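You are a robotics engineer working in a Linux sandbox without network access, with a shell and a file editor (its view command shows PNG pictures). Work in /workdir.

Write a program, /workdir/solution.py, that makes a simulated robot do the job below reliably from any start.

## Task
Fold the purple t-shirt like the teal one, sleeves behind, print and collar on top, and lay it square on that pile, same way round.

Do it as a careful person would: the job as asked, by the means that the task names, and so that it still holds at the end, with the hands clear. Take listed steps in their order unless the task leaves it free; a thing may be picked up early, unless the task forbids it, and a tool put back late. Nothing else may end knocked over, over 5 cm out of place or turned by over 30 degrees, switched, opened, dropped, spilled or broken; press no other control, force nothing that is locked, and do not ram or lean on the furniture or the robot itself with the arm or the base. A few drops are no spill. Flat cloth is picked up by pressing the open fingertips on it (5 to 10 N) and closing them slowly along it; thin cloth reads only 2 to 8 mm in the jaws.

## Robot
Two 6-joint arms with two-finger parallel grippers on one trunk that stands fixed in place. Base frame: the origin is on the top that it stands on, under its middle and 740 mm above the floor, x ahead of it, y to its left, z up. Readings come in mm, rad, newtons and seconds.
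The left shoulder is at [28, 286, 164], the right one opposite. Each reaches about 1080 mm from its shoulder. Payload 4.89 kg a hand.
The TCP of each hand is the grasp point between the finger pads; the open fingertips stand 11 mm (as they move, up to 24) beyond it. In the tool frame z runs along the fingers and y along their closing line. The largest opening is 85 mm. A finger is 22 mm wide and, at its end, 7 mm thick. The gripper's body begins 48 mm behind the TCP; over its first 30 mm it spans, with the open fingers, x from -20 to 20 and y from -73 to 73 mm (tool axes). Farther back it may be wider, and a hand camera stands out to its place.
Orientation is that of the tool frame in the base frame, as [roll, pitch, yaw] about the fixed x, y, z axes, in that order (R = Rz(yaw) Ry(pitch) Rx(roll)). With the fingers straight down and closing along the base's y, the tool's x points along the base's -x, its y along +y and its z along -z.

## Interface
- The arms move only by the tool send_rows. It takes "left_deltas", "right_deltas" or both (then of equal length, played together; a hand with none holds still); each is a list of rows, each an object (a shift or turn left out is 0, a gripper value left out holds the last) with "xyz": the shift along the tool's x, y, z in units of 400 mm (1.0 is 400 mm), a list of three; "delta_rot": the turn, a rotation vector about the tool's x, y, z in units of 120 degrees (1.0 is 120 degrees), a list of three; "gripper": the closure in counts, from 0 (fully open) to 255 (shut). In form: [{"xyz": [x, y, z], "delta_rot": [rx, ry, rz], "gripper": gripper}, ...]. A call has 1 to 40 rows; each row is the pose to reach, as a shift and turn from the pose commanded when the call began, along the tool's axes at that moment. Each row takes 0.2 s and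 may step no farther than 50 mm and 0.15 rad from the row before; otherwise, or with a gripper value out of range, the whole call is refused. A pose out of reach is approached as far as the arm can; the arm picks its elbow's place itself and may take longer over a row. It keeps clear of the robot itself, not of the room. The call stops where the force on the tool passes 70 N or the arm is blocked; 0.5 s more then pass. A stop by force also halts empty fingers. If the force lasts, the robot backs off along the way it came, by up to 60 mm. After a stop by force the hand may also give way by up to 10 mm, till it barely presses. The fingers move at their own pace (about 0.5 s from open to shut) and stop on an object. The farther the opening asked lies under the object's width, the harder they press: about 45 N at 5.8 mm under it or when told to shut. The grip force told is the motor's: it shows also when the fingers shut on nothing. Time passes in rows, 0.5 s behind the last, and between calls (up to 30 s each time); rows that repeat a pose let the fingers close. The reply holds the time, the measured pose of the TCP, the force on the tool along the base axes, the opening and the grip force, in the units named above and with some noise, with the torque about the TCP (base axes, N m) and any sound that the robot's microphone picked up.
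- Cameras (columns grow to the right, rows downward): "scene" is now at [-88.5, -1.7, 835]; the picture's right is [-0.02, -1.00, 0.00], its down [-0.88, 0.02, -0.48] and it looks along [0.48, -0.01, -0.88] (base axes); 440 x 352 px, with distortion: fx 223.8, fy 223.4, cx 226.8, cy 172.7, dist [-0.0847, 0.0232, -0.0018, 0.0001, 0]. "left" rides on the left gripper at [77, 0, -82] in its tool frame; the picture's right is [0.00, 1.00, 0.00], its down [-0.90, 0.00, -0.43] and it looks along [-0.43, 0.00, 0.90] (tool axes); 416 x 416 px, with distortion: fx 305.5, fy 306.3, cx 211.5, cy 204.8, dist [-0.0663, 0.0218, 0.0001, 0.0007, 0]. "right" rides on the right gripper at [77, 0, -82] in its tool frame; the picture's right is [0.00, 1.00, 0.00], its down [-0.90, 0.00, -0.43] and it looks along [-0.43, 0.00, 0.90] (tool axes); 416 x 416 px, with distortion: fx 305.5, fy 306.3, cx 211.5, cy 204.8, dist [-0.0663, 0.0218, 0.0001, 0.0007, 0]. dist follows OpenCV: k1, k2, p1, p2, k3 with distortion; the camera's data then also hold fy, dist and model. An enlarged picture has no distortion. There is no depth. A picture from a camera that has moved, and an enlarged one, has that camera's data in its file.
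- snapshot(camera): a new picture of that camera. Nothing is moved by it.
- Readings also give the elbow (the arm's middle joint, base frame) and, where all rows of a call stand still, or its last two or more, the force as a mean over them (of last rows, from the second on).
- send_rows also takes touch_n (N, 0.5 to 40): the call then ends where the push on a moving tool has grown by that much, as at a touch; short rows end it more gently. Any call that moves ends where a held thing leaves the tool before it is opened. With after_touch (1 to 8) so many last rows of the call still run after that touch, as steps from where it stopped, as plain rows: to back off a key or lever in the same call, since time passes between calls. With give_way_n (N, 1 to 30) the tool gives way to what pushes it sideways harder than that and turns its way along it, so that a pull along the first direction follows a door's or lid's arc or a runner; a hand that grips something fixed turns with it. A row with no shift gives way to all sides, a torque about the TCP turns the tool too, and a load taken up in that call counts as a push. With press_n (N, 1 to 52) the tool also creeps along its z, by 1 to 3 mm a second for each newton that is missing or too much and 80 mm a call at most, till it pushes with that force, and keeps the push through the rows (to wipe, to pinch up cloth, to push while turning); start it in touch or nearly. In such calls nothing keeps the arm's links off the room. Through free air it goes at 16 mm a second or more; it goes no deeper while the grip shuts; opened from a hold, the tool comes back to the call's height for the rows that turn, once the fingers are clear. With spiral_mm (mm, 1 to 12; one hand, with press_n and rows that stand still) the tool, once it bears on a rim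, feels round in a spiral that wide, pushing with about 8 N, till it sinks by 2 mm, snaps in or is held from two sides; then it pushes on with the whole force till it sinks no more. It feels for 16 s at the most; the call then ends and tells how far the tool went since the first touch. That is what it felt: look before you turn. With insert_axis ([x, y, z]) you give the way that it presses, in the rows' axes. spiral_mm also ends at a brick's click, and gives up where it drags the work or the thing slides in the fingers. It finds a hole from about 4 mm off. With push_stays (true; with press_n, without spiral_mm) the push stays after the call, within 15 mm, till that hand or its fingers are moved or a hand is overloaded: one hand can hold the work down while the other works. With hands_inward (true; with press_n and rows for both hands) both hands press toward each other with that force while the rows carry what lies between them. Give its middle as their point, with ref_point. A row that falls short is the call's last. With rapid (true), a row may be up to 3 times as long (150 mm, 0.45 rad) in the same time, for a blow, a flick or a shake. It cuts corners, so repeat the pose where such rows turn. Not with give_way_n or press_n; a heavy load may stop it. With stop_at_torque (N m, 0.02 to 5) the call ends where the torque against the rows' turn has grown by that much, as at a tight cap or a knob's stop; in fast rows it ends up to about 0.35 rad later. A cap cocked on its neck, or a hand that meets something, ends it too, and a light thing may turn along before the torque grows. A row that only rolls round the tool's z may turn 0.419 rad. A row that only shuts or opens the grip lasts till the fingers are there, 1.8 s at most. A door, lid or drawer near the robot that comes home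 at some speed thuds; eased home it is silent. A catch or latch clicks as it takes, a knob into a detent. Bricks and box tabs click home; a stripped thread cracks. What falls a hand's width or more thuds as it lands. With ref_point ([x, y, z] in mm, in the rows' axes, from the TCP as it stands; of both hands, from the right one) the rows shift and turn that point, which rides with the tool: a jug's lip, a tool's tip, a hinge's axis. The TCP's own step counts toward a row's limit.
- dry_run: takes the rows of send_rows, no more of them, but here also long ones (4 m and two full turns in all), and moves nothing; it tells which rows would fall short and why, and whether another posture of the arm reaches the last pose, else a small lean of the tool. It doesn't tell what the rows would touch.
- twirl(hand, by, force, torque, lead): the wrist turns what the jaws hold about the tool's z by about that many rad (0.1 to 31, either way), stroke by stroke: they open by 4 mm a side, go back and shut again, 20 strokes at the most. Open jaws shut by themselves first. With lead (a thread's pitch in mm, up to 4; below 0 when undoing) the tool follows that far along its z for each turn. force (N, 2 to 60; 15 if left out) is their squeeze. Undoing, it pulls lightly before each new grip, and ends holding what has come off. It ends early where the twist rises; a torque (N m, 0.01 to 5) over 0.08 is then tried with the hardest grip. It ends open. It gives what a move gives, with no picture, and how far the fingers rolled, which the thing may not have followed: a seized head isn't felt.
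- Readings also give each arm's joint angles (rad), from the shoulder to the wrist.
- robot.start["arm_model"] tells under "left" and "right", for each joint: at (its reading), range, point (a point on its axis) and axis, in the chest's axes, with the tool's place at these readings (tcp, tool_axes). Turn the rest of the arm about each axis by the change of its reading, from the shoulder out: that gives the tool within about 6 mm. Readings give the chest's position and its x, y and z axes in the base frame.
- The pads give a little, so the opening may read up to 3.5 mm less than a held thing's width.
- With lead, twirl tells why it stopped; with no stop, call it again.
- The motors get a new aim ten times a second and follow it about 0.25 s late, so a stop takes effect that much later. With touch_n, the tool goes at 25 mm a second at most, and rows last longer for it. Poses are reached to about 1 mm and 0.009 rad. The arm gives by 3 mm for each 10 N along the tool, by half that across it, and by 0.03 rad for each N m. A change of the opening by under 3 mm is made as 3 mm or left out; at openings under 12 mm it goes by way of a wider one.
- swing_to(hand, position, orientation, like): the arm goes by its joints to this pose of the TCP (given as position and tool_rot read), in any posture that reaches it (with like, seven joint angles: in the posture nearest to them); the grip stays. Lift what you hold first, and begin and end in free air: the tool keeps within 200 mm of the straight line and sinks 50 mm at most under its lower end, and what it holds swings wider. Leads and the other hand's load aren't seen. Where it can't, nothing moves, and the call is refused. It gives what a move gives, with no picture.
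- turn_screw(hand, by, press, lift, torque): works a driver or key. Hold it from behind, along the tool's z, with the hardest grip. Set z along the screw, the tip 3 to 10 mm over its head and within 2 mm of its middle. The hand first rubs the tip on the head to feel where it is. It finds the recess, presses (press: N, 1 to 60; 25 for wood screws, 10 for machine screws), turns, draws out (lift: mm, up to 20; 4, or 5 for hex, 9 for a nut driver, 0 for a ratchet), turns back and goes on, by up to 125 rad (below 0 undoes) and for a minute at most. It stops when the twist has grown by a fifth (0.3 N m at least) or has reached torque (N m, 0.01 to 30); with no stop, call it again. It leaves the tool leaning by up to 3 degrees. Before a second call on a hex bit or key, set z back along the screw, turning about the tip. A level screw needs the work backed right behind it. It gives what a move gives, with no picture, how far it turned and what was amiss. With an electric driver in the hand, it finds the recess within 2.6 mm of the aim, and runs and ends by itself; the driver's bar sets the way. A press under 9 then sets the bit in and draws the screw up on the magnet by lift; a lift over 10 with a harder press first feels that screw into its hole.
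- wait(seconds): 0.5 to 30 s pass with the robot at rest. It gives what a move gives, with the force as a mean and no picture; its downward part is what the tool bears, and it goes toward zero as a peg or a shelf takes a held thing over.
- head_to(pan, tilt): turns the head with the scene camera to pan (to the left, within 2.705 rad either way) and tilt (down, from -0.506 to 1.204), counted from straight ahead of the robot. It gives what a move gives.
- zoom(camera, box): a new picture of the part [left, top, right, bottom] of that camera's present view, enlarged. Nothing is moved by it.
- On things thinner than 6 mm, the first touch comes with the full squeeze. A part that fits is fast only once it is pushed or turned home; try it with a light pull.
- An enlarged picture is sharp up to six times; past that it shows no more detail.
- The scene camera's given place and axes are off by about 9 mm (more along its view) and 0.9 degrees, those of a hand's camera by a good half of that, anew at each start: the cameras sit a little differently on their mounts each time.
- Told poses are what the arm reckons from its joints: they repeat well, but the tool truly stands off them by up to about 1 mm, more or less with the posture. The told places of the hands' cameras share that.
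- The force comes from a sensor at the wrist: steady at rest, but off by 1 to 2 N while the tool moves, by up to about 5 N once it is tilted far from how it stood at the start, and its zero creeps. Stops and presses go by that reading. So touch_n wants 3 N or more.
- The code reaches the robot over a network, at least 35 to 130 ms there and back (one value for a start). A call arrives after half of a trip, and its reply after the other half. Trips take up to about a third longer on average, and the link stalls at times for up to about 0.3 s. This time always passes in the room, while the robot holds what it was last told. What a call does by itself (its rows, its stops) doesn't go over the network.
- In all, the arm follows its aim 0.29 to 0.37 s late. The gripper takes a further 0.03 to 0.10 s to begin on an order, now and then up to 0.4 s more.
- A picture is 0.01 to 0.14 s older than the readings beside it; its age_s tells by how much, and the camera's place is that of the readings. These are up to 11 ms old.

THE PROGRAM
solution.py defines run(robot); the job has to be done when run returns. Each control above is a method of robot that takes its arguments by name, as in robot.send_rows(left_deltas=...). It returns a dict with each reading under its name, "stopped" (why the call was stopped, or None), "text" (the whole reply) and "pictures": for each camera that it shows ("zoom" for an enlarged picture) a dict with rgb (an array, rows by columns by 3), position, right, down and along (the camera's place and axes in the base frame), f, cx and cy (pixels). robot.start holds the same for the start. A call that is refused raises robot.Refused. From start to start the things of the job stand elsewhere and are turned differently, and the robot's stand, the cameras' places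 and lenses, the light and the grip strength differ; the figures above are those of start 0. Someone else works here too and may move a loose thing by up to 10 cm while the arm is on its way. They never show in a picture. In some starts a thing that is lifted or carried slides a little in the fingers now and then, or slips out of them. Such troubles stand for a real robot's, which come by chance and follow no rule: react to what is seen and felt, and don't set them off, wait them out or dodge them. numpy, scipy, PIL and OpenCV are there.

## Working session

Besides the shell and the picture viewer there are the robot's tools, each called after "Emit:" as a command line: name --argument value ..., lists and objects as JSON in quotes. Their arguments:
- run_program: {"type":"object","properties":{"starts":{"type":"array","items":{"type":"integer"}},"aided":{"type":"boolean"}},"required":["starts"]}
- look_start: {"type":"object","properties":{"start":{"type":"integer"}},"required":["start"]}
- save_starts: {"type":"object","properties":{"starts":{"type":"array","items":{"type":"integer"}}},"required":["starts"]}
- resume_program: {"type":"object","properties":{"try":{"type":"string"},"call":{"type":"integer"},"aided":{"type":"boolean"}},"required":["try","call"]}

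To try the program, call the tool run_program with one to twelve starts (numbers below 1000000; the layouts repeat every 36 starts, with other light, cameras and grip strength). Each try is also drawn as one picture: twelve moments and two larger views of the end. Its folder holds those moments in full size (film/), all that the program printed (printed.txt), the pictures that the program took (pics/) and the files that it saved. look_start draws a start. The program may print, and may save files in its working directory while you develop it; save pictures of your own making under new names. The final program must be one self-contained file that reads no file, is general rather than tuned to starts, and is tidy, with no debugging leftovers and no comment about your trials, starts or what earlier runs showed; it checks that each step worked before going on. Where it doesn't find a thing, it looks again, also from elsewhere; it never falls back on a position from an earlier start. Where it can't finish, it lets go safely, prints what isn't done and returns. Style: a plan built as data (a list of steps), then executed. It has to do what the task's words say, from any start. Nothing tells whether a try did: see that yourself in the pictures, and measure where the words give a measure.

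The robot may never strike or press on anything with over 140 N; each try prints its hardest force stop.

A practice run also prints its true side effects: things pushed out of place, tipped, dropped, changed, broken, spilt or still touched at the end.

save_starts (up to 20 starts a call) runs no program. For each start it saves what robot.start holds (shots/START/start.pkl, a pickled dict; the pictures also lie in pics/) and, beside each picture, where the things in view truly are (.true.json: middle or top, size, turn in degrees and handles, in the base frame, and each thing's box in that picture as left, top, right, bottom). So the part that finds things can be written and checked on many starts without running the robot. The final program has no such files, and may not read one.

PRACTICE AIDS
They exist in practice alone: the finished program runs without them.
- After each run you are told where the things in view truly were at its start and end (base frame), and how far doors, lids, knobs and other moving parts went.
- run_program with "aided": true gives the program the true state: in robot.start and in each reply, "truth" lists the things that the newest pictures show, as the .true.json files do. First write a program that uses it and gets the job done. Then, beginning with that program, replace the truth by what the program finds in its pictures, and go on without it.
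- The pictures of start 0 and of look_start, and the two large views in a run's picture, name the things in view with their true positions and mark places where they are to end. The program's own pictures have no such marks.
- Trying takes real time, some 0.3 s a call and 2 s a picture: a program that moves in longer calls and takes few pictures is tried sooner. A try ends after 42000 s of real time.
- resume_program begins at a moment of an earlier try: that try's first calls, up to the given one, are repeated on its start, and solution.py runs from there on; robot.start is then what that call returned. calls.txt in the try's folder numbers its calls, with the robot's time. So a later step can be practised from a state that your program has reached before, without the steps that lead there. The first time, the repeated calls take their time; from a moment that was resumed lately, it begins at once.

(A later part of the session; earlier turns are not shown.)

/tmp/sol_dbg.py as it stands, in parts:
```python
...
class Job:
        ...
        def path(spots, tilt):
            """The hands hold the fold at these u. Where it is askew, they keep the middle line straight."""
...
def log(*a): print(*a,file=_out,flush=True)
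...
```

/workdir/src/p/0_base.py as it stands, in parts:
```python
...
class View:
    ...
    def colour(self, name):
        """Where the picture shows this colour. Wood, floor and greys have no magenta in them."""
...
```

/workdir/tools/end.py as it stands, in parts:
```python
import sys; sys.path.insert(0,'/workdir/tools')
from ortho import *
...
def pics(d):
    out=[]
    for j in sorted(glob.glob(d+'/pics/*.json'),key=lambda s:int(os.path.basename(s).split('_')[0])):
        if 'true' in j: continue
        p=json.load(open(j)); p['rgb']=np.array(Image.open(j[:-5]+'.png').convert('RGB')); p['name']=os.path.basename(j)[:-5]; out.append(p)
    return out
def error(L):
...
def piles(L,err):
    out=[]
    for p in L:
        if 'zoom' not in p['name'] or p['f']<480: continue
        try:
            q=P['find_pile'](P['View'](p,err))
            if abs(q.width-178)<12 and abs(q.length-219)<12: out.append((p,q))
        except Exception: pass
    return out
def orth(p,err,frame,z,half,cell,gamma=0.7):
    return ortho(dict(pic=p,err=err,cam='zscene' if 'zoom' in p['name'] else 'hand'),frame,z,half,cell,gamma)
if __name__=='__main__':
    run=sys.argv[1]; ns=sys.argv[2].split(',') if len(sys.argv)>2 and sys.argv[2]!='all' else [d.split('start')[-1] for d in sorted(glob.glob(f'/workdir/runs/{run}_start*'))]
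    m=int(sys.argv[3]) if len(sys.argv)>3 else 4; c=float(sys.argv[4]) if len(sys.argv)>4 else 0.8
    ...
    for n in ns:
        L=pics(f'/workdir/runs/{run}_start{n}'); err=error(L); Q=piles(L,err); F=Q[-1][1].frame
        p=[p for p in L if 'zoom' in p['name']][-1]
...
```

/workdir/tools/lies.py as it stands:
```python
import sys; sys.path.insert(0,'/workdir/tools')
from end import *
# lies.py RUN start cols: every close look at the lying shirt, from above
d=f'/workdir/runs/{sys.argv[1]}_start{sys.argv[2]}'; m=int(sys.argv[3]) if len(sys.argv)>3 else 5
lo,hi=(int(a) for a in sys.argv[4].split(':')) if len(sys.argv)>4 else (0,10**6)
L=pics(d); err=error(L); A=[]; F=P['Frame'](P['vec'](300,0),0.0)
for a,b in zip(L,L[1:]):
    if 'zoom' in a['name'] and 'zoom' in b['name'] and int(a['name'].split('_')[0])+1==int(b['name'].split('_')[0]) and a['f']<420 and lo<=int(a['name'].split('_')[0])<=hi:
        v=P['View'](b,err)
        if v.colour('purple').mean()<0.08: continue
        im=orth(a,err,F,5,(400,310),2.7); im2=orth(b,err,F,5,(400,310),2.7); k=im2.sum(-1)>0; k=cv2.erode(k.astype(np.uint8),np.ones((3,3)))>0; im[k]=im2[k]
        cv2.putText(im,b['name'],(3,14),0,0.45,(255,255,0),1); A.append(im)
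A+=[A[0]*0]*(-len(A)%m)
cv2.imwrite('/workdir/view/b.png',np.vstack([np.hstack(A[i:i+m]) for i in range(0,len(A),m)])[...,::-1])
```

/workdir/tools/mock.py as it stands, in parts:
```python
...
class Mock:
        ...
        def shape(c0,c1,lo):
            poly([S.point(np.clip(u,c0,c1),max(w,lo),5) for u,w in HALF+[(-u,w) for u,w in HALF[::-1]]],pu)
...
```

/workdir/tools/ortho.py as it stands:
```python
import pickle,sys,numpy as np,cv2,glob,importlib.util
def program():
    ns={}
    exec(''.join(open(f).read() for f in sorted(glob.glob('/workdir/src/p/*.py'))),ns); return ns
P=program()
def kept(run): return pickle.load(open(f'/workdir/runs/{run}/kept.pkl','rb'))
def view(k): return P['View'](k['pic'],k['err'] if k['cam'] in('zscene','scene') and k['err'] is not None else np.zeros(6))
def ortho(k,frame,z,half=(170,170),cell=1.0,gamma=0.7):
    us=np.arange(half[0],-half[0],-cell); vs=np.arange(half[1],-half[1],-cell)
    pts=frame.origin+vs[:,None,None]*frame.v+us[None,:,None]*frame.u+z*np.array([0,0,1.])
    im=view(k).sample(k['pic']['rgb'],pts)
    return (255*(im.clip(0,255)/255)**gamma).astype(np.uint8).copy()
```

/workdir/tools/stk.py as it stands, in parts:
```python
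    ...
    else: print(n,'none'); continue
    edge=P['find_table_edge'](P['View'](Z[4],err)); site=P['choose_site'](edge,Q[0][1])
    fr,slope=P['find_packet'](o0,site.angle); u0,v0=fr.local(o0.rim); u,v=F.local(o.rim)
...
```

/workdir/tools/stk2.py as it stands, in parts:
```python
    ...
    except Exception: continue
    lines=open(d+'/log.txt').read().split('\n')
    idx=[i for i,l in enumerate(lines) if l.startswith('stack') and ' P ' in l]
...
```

View /workdir/view/b.png

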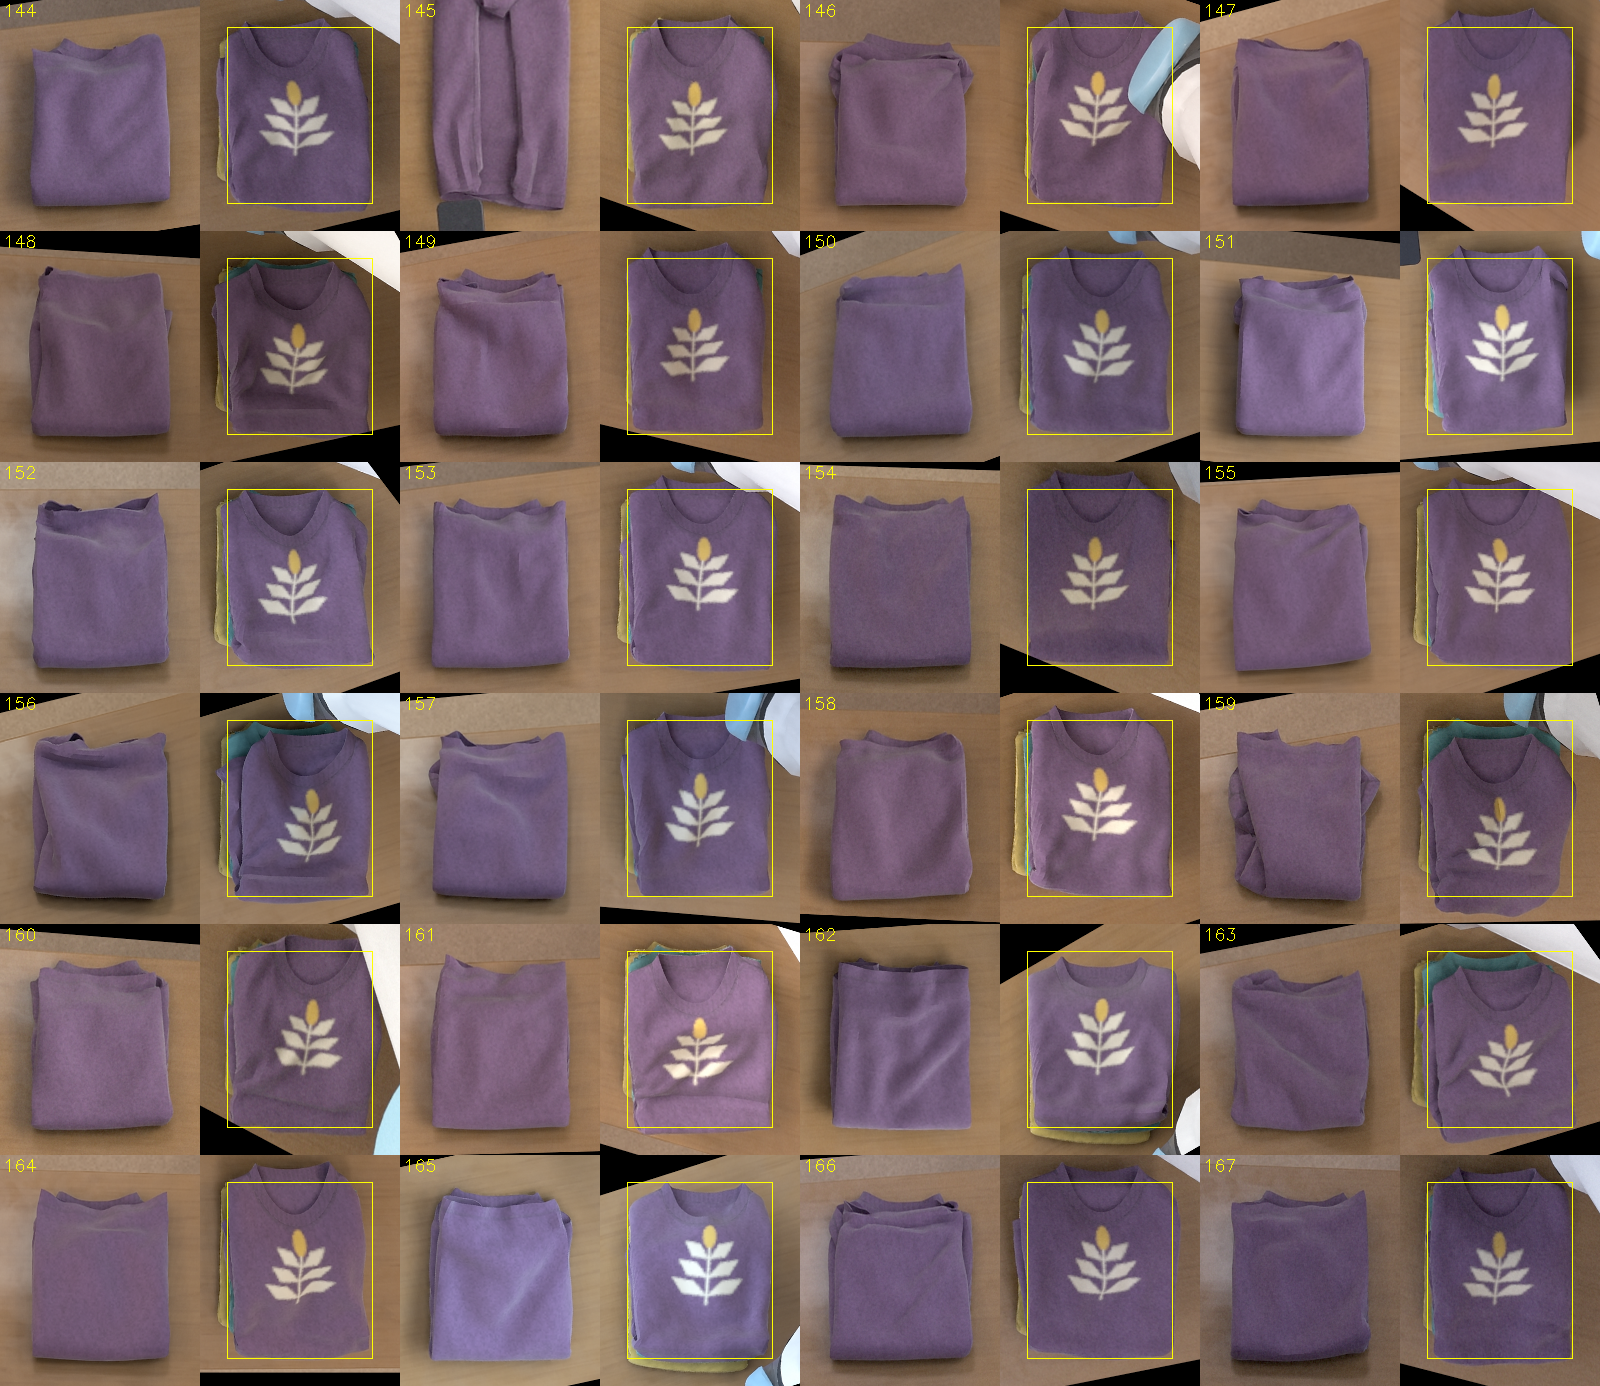

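```bash
cd /workdir && cat > tools/seq.py <<'E'
import sys; sys.path.insert(0,'/workdir/tools')
from end import *
# seq.py RUN starts [n]: the first pass, step by step, from above (one row a start)
rows=[]; N=int(sys.argv[3]) if len(sys.argv)>3 else 6
for n in sys.argv[2].split(','):
    run=sys.argv[1]
    if ':' in n: run,n=n.split(':')
    L=pics(f'/workdir/runs/{run}_start{n}'); err=error(L); Z=[p for p in L if 'zoom' in p['name']]
    num=lambda p:int(p['name'].split('_')[0])
    close=[(a,b) for a,b in zip(Z[4:],Z[5:]) if num(a)+1==num(b) and a['f']<470 and P['View'](b,err).colour('purple').mean()>0.1]
    keep=[]
    for a,b in close:
        if keep and num(b)-num(keep[-1][1])<=4: continue
        keep.append((a,b))
    edge=P['find_table_edge'](P['View'](Z[4],err)); A=[]
    for a,b in keep[1:N+1]:
        v=P['View'](b,err); o=P['Outline'](v,v.colour('purple'),8,'s'); c=(o.cells.min(0)+o.cells.max(0))/2
        h=250 if np.ptp(o.cells,axis=0).max()>330 else 170
        F=P['Frame'](c,0.0); cell=h/133.
        im=orth(a,err,F,8,(h,h),cell)[:266,:266]; im2=orth(b,err,F,8,(h,h),cell)[:266,:266]; k=cv2.erode((im2.sum(-1)>0).astype(np.uint8),np.ones((3,3)))>0; im[k]=im2[k]; im=im.copy()
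        cv2.putText(im,f"{n} {b['name'][:-5]} e{edge:.0f}",(3,14),0,0.45,(255,255,0),1); A.append(im)
    A+=[A[0]*0]*(N-len(A)); rows.append(np.hstack(A))
cv2.imwrite('/workdir/view/b.png',np.vstack(rows)[...,::-1])
E
python3 tools/seq.py 033 192,173,176,195,032:156
```

```text
(no output)
```

View /workdir/view/b.png

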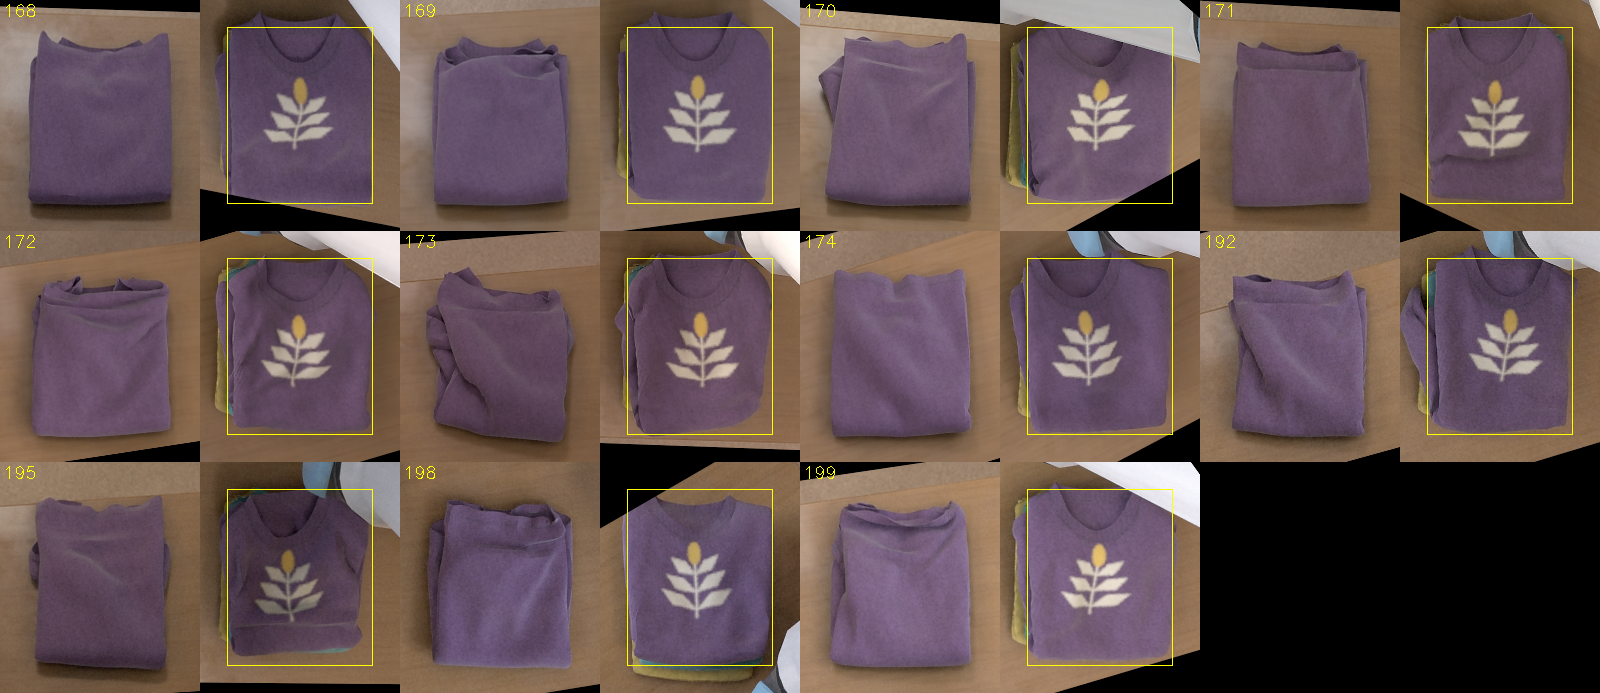

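```bash
cd /workdir && ls runs/033_start192/film; sed -n 95,135p runs/033_start192/calls.txt | tr '\n' ';'; ls runs/033_start192/pics | grep png | sort -n | awk -F_ '$1>100 && $1<152' | tr '\n' ' '; cat > tools/sheet.py <<'E'
import cv2,numpy as np,sys
# sheet.py cols size files...
m=int(sys.argv[1]); S=int(sys.argv[2]); A=[]
for f in sys.argv[3:]:
    im=cv2.imread(f); s=S/max(im.shape[:2]); im=cv2.resize(im,None,fx=s,fy=s,interpolation=cv2.INTER_AREA)
    im=(255*(im/255.)**0.7).astype(np.uint8)
    c=np.zeros((S,S,3),np.uint8); c[:im.shape[0],:im.shape[1]]=im; cv2.putText(c,f.split('start')[-1].replace('/pics','').replace('/film','')[:-4],(3,16),0,0.5,(0,255,255),1); A.append(c)
A+=[A[0]*0]*(-len(A)%m)
cv2.imwrite('/workdir/view/b.png',np.vstack([np.hstack(A[i:i+m]) for i in range(0,len(A),m)]))
E
```

```text
00_0s.png
01_20s.png
02_42s.png
03_71s.png
04_100s.png
05_123s.png
06_162s.png
07_192s.png
08_245s.png
09_311s.png
10_367s.png
11_431s.png
95 149.2 s snapshot;96 151.1 s send_rows;97 152.9 s send_rows;98 155.3 s send_rows;99 155.3 s zoom;100 155.5 s zoom;101 155.9 s dry_run;102 156.1 s dry_run;103 156.2 s dry_run;104 156.3 s dry_run;105 156.4 s dry_run;106 159.1 s send_rows;107 161.5 s send_rows;108 169.6 s send_rows;109 172.1 s send_rows;110 172.2 s zoom;111 172.3 s zoom;112 176.2 s send_rows;113 180.1 s send_rows;114 180.2 s zoom;115 181.4 s send_rows;116 183.1 s send_rows;117 185.8 s send_rows;118 185.9 s zoom;119 186.0 s zoom;120 186.2 s dry_run;121 188.7 s send_rows;122 188.8 s snapshot;123 191.5 s send_rows;124 191.6 s zoom;125 191.7 s zoom;126 194.9 s send_rows;127 195.0 s snapshot;128 196.4 s send_rows;129 196.4 s snapshot;130 196.7 s dry_run;131 196.8 s dry_run;132 196.8 s dry_run;133 196.9 s dry_run;134 197.0 s dry_run;135 197.1 s dry_run;104_zoom.png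 105_zoom.png 113_left.png 114_right.png 119_zoom.png 120_zoom.png 132_zoom.png 133_zoom.png 136_zoom.png 141_zoom.png 142_zoom.png 145_left.png 148_zoom.png 149_zoom.png 151_right.png 
```

```bash
cd /workdir && d=runs/033_start192 && python3 tools/sheet.py 3 520 $d/pics/120_zoom.png $d/pics/132_zoom.png $d/pics/136_zoom.png $d/pics/142_zoom.png $d/pics/145_left.png runs/033_start173/pics/149_left.png; ls runs/033_start173/pics | grep png | sort -n | awk -F_ '$1>120 && $1<156' | tr '\n' ' '
```

```text
121_right.png 126_zoom.png 127_zoom.png 136_zoom.png 137_zoom.png 140_zoom.png 145_zoom.png 146_zoom.png 149_left.png 152_zoom.png 153_zoom.png 155_right.png 
```

View /workdir/view/b.png

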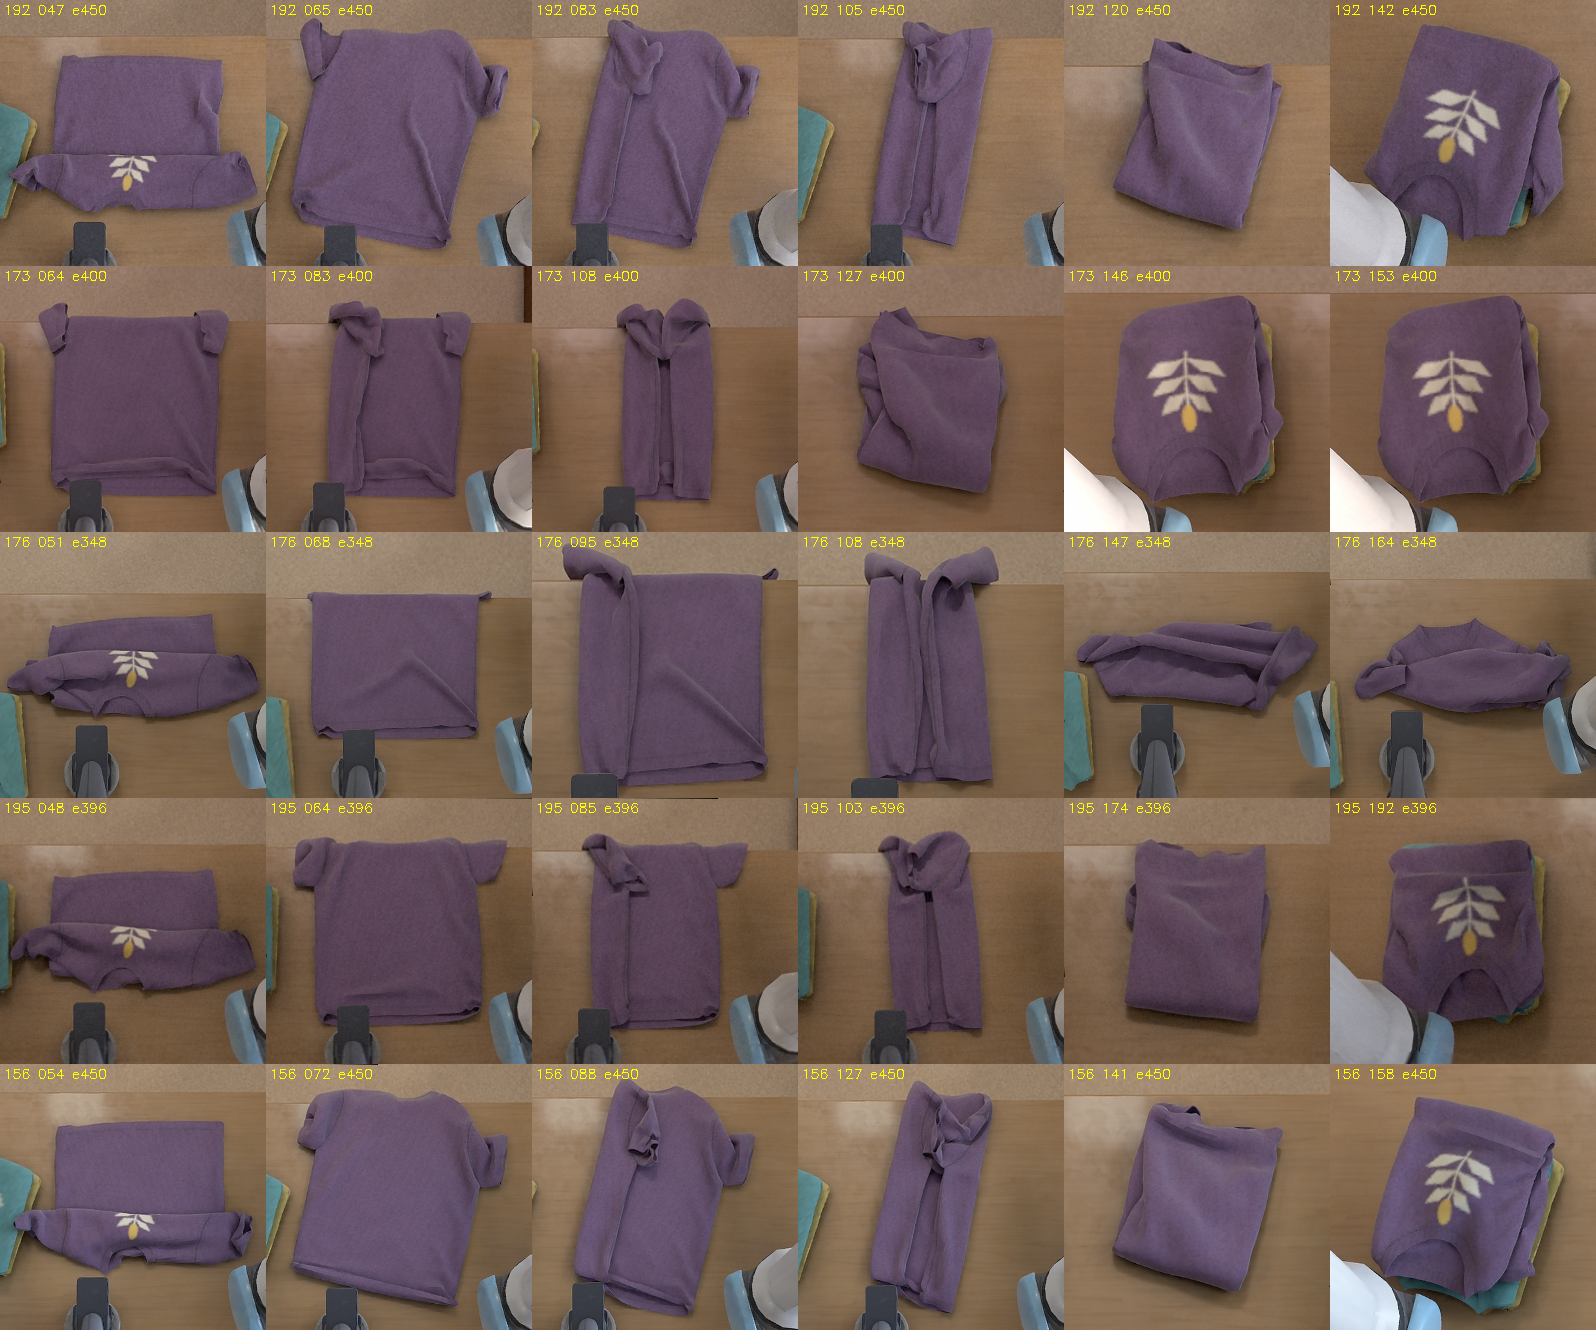

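```bash
cd /workdir && sed -i "s/a\['f'\]<420/a['f']<470/; s/P\['vec'\](300,0)/P['vec'](230,-20)/; s/(400,310),2.7/(380,230),2.4/g" tools/lies.py && python3 tools/lies.py 032 159 5 138:700 && cat -n runs/032_start159/printed.txt | cut -c1-110
```

```text
     1	Could not see it lie square, print up: the shirt does not lie square on the pile.
     2	Could not see the hem lie flat: the hem does not lie flat.
     3	Could not see the hem lie flat: the shirt has no straight end.
     4	Could not see it lie face down: the shirt lies face up, so the hands have to swap sleeves.
     5	Could not see the hem lie flat: the hem does not lie flat.
     6	Could not see the hem lie flat: the shirt has no straight end.
     7	Could not see the hem lie flat: the hem does not lie flat.
     8	Could not lift the shirt: the cloth slipped out of the left hand.
     9	Could not see it lie face down: the shirt lies face up, so the hands have to swap sleeves.
    10	Could not see the hem lie flat: the hem does not lie flat.
    11	Could not lift the shirt: a move fell short (out of reach).
    12	Could not see the hem lie flat: the hem does not lie flat.
    13	Could not see the hem lie flat: the hem does not lie flat.
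    14	Could not see the hem lie flat: the hem does not lie flat.
    15	Could not see it lie face down: the shirt lies face up, so the hands have to swap sleeves.
    16	Could not see the hem lie flat: the hem does not lie flat.
    17	Could not see the hem lie flat: the shirt has no straight end.
    18	Could not see the hem lie flat: the shirt has no straight end.
    19	Could not see the hem lie flat: the hem does not lie flat.
    20	Could not see the hem lie flat: the hem does not lie flat.
    21	Could not see the hem lie flat: the shirt has no straight end.
    22	Not done: see the hem lie flat; lay it on its face; see it lie face down; see it lie spread; fold in th
```

View /workdir/view/b.png

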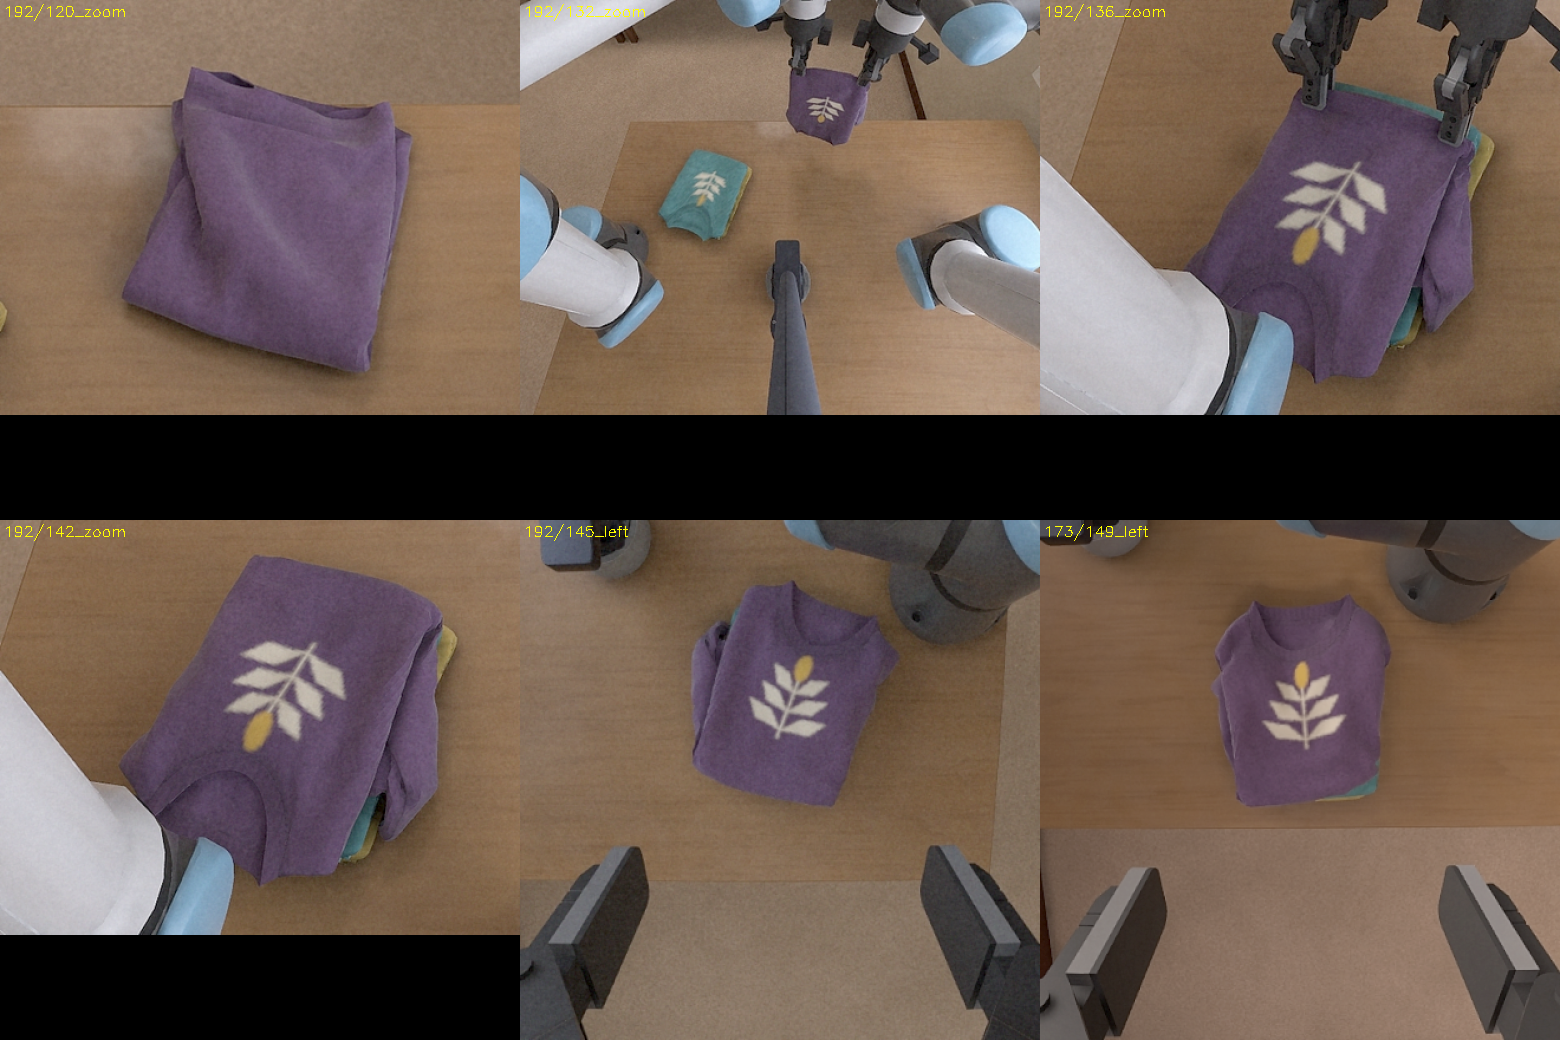

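```bash
cd /workdir && cat > tools/tops.py <<'E'
import sys,re; sys.path.insert(0,'/workdir/tools')
from ortho import *
R=[]
for run in sys.argv[1].split(','):
  for d in sorted(glob.glob(f'/workdir/runs/{run}_start*')):
    name=d.split('/')[-1]
    try: K=kept(name)
    except Exception: continue
    T=[k for k in K if k['tag']=='top' and k['cam'] in('left','right')]
    if not T: continue
    k=T[0]; lines=open(d+'/log.txt').read().split('\n'); s=[l for l in lines if l.startswith('site')][0].split()
    F=P['find_pile'](view([k for k in K if k['tag']=='survey'][-1])).frame
    c=1.5; im=ortho(k,F,55,half=(132,145),cell=c); h,ww=im.shape[:2]
    cv2.rectangle(im,(int(ww/2-94.5/c),int(h/2-114.5/c)),(int(ww/2+94.5/c),int(h/2+114.5/c)),(255,255,0),1)
    col=[l for l in lines if l.startswith('COLLAR')]
    m=re.findall(r'\[\s*(-?\d+)',col[0])[0] if col else ''
    cv2.putText(im,f"{name[1:3]}_{name[9:]} e{float(s[1]):.0f} a{np.degrees(float(s[-1])):.0f} m{m}",(2,11),0,0.4,(255,255,0),1)
    R.append((round(float(s[1])/50),float(s[-1]),im))
R.sort(key=lambda r:r[:2]); A=[r[2] for r in R]; m=9
A+=[A[0]*0]*(-len(A)%m)
cv2.imwrite('/workdir/view/b.png',np.vstack([np.hstack(A[i:i+m]) for i in range(0,len(A),m)])[...,::-1])
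E
python3 tools/tops.py 026,027,028,029,031
```

```text
Traceback (most recent call last):
  File "/workdir/tools/tops.py", line 16, in <module>
    m=re.findall(r'\[\s*(-?\d+)',col[0])[0] if col else ''
      ~~~~~~~~~~~~~~~~~~~~~~~~~~~~~~~~~~^^^
IndexError: list index out of range
```

View /workdir/view/b.png

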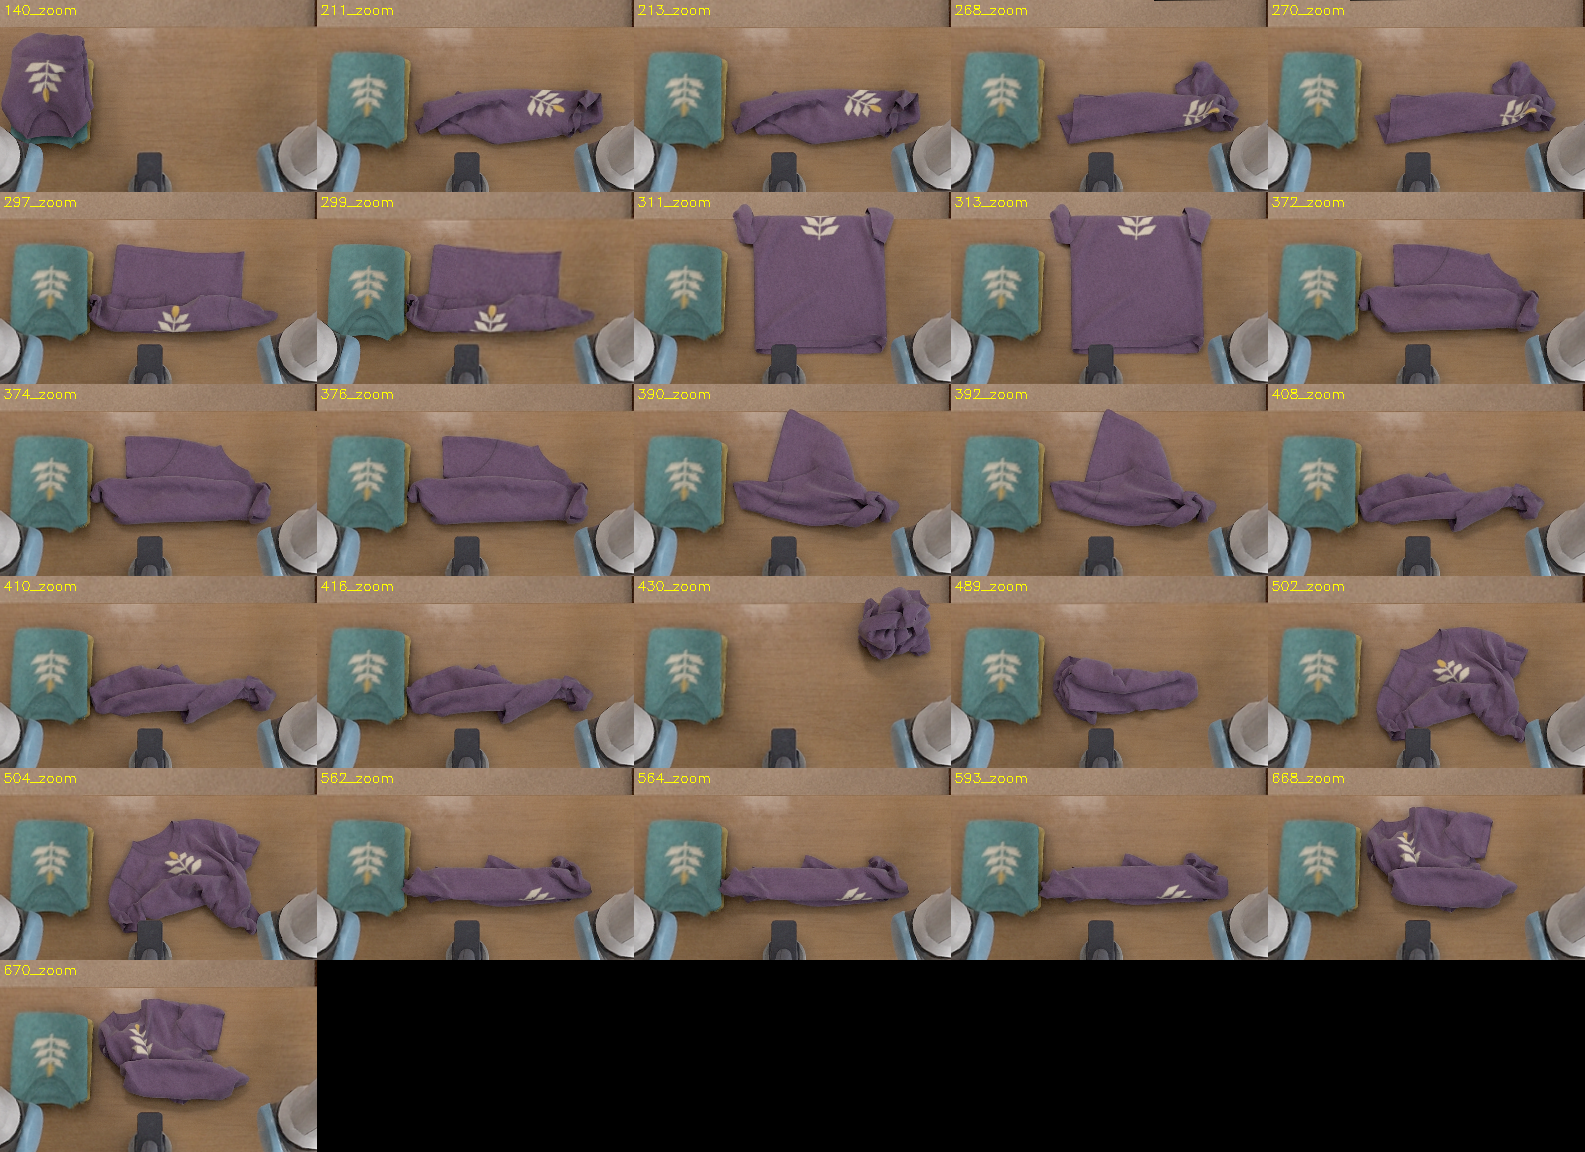

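```bash
cd /workdir && sed -i "s/m=re.findall(r'\\\\\[\\\\s\*(-?\\\\d+)',col\[0\])\[0\] if col else ''/m=''.join(re.findall(r'\\\\[\\\\s*(-?\\\\d+)',col[0])[:1]) if col else ''/" tools/tops.py && grep -n "m=" tools/tops.py && python3 tools/tops.py 026,027,028,029,031 && echo ok
```

```text
13:    c=1.5; im=ortho(k,F,55,half=(132,145),cell=c); h,ww=im.shape[:2]
16:    m=''.join(re.findall(r'\[\s*(-?\d+)',col[0])[:1]) if col else ''
19:R.sort(key=lambda r:r[:2]); A=[r[2] for r in R]; m=9
ok
```

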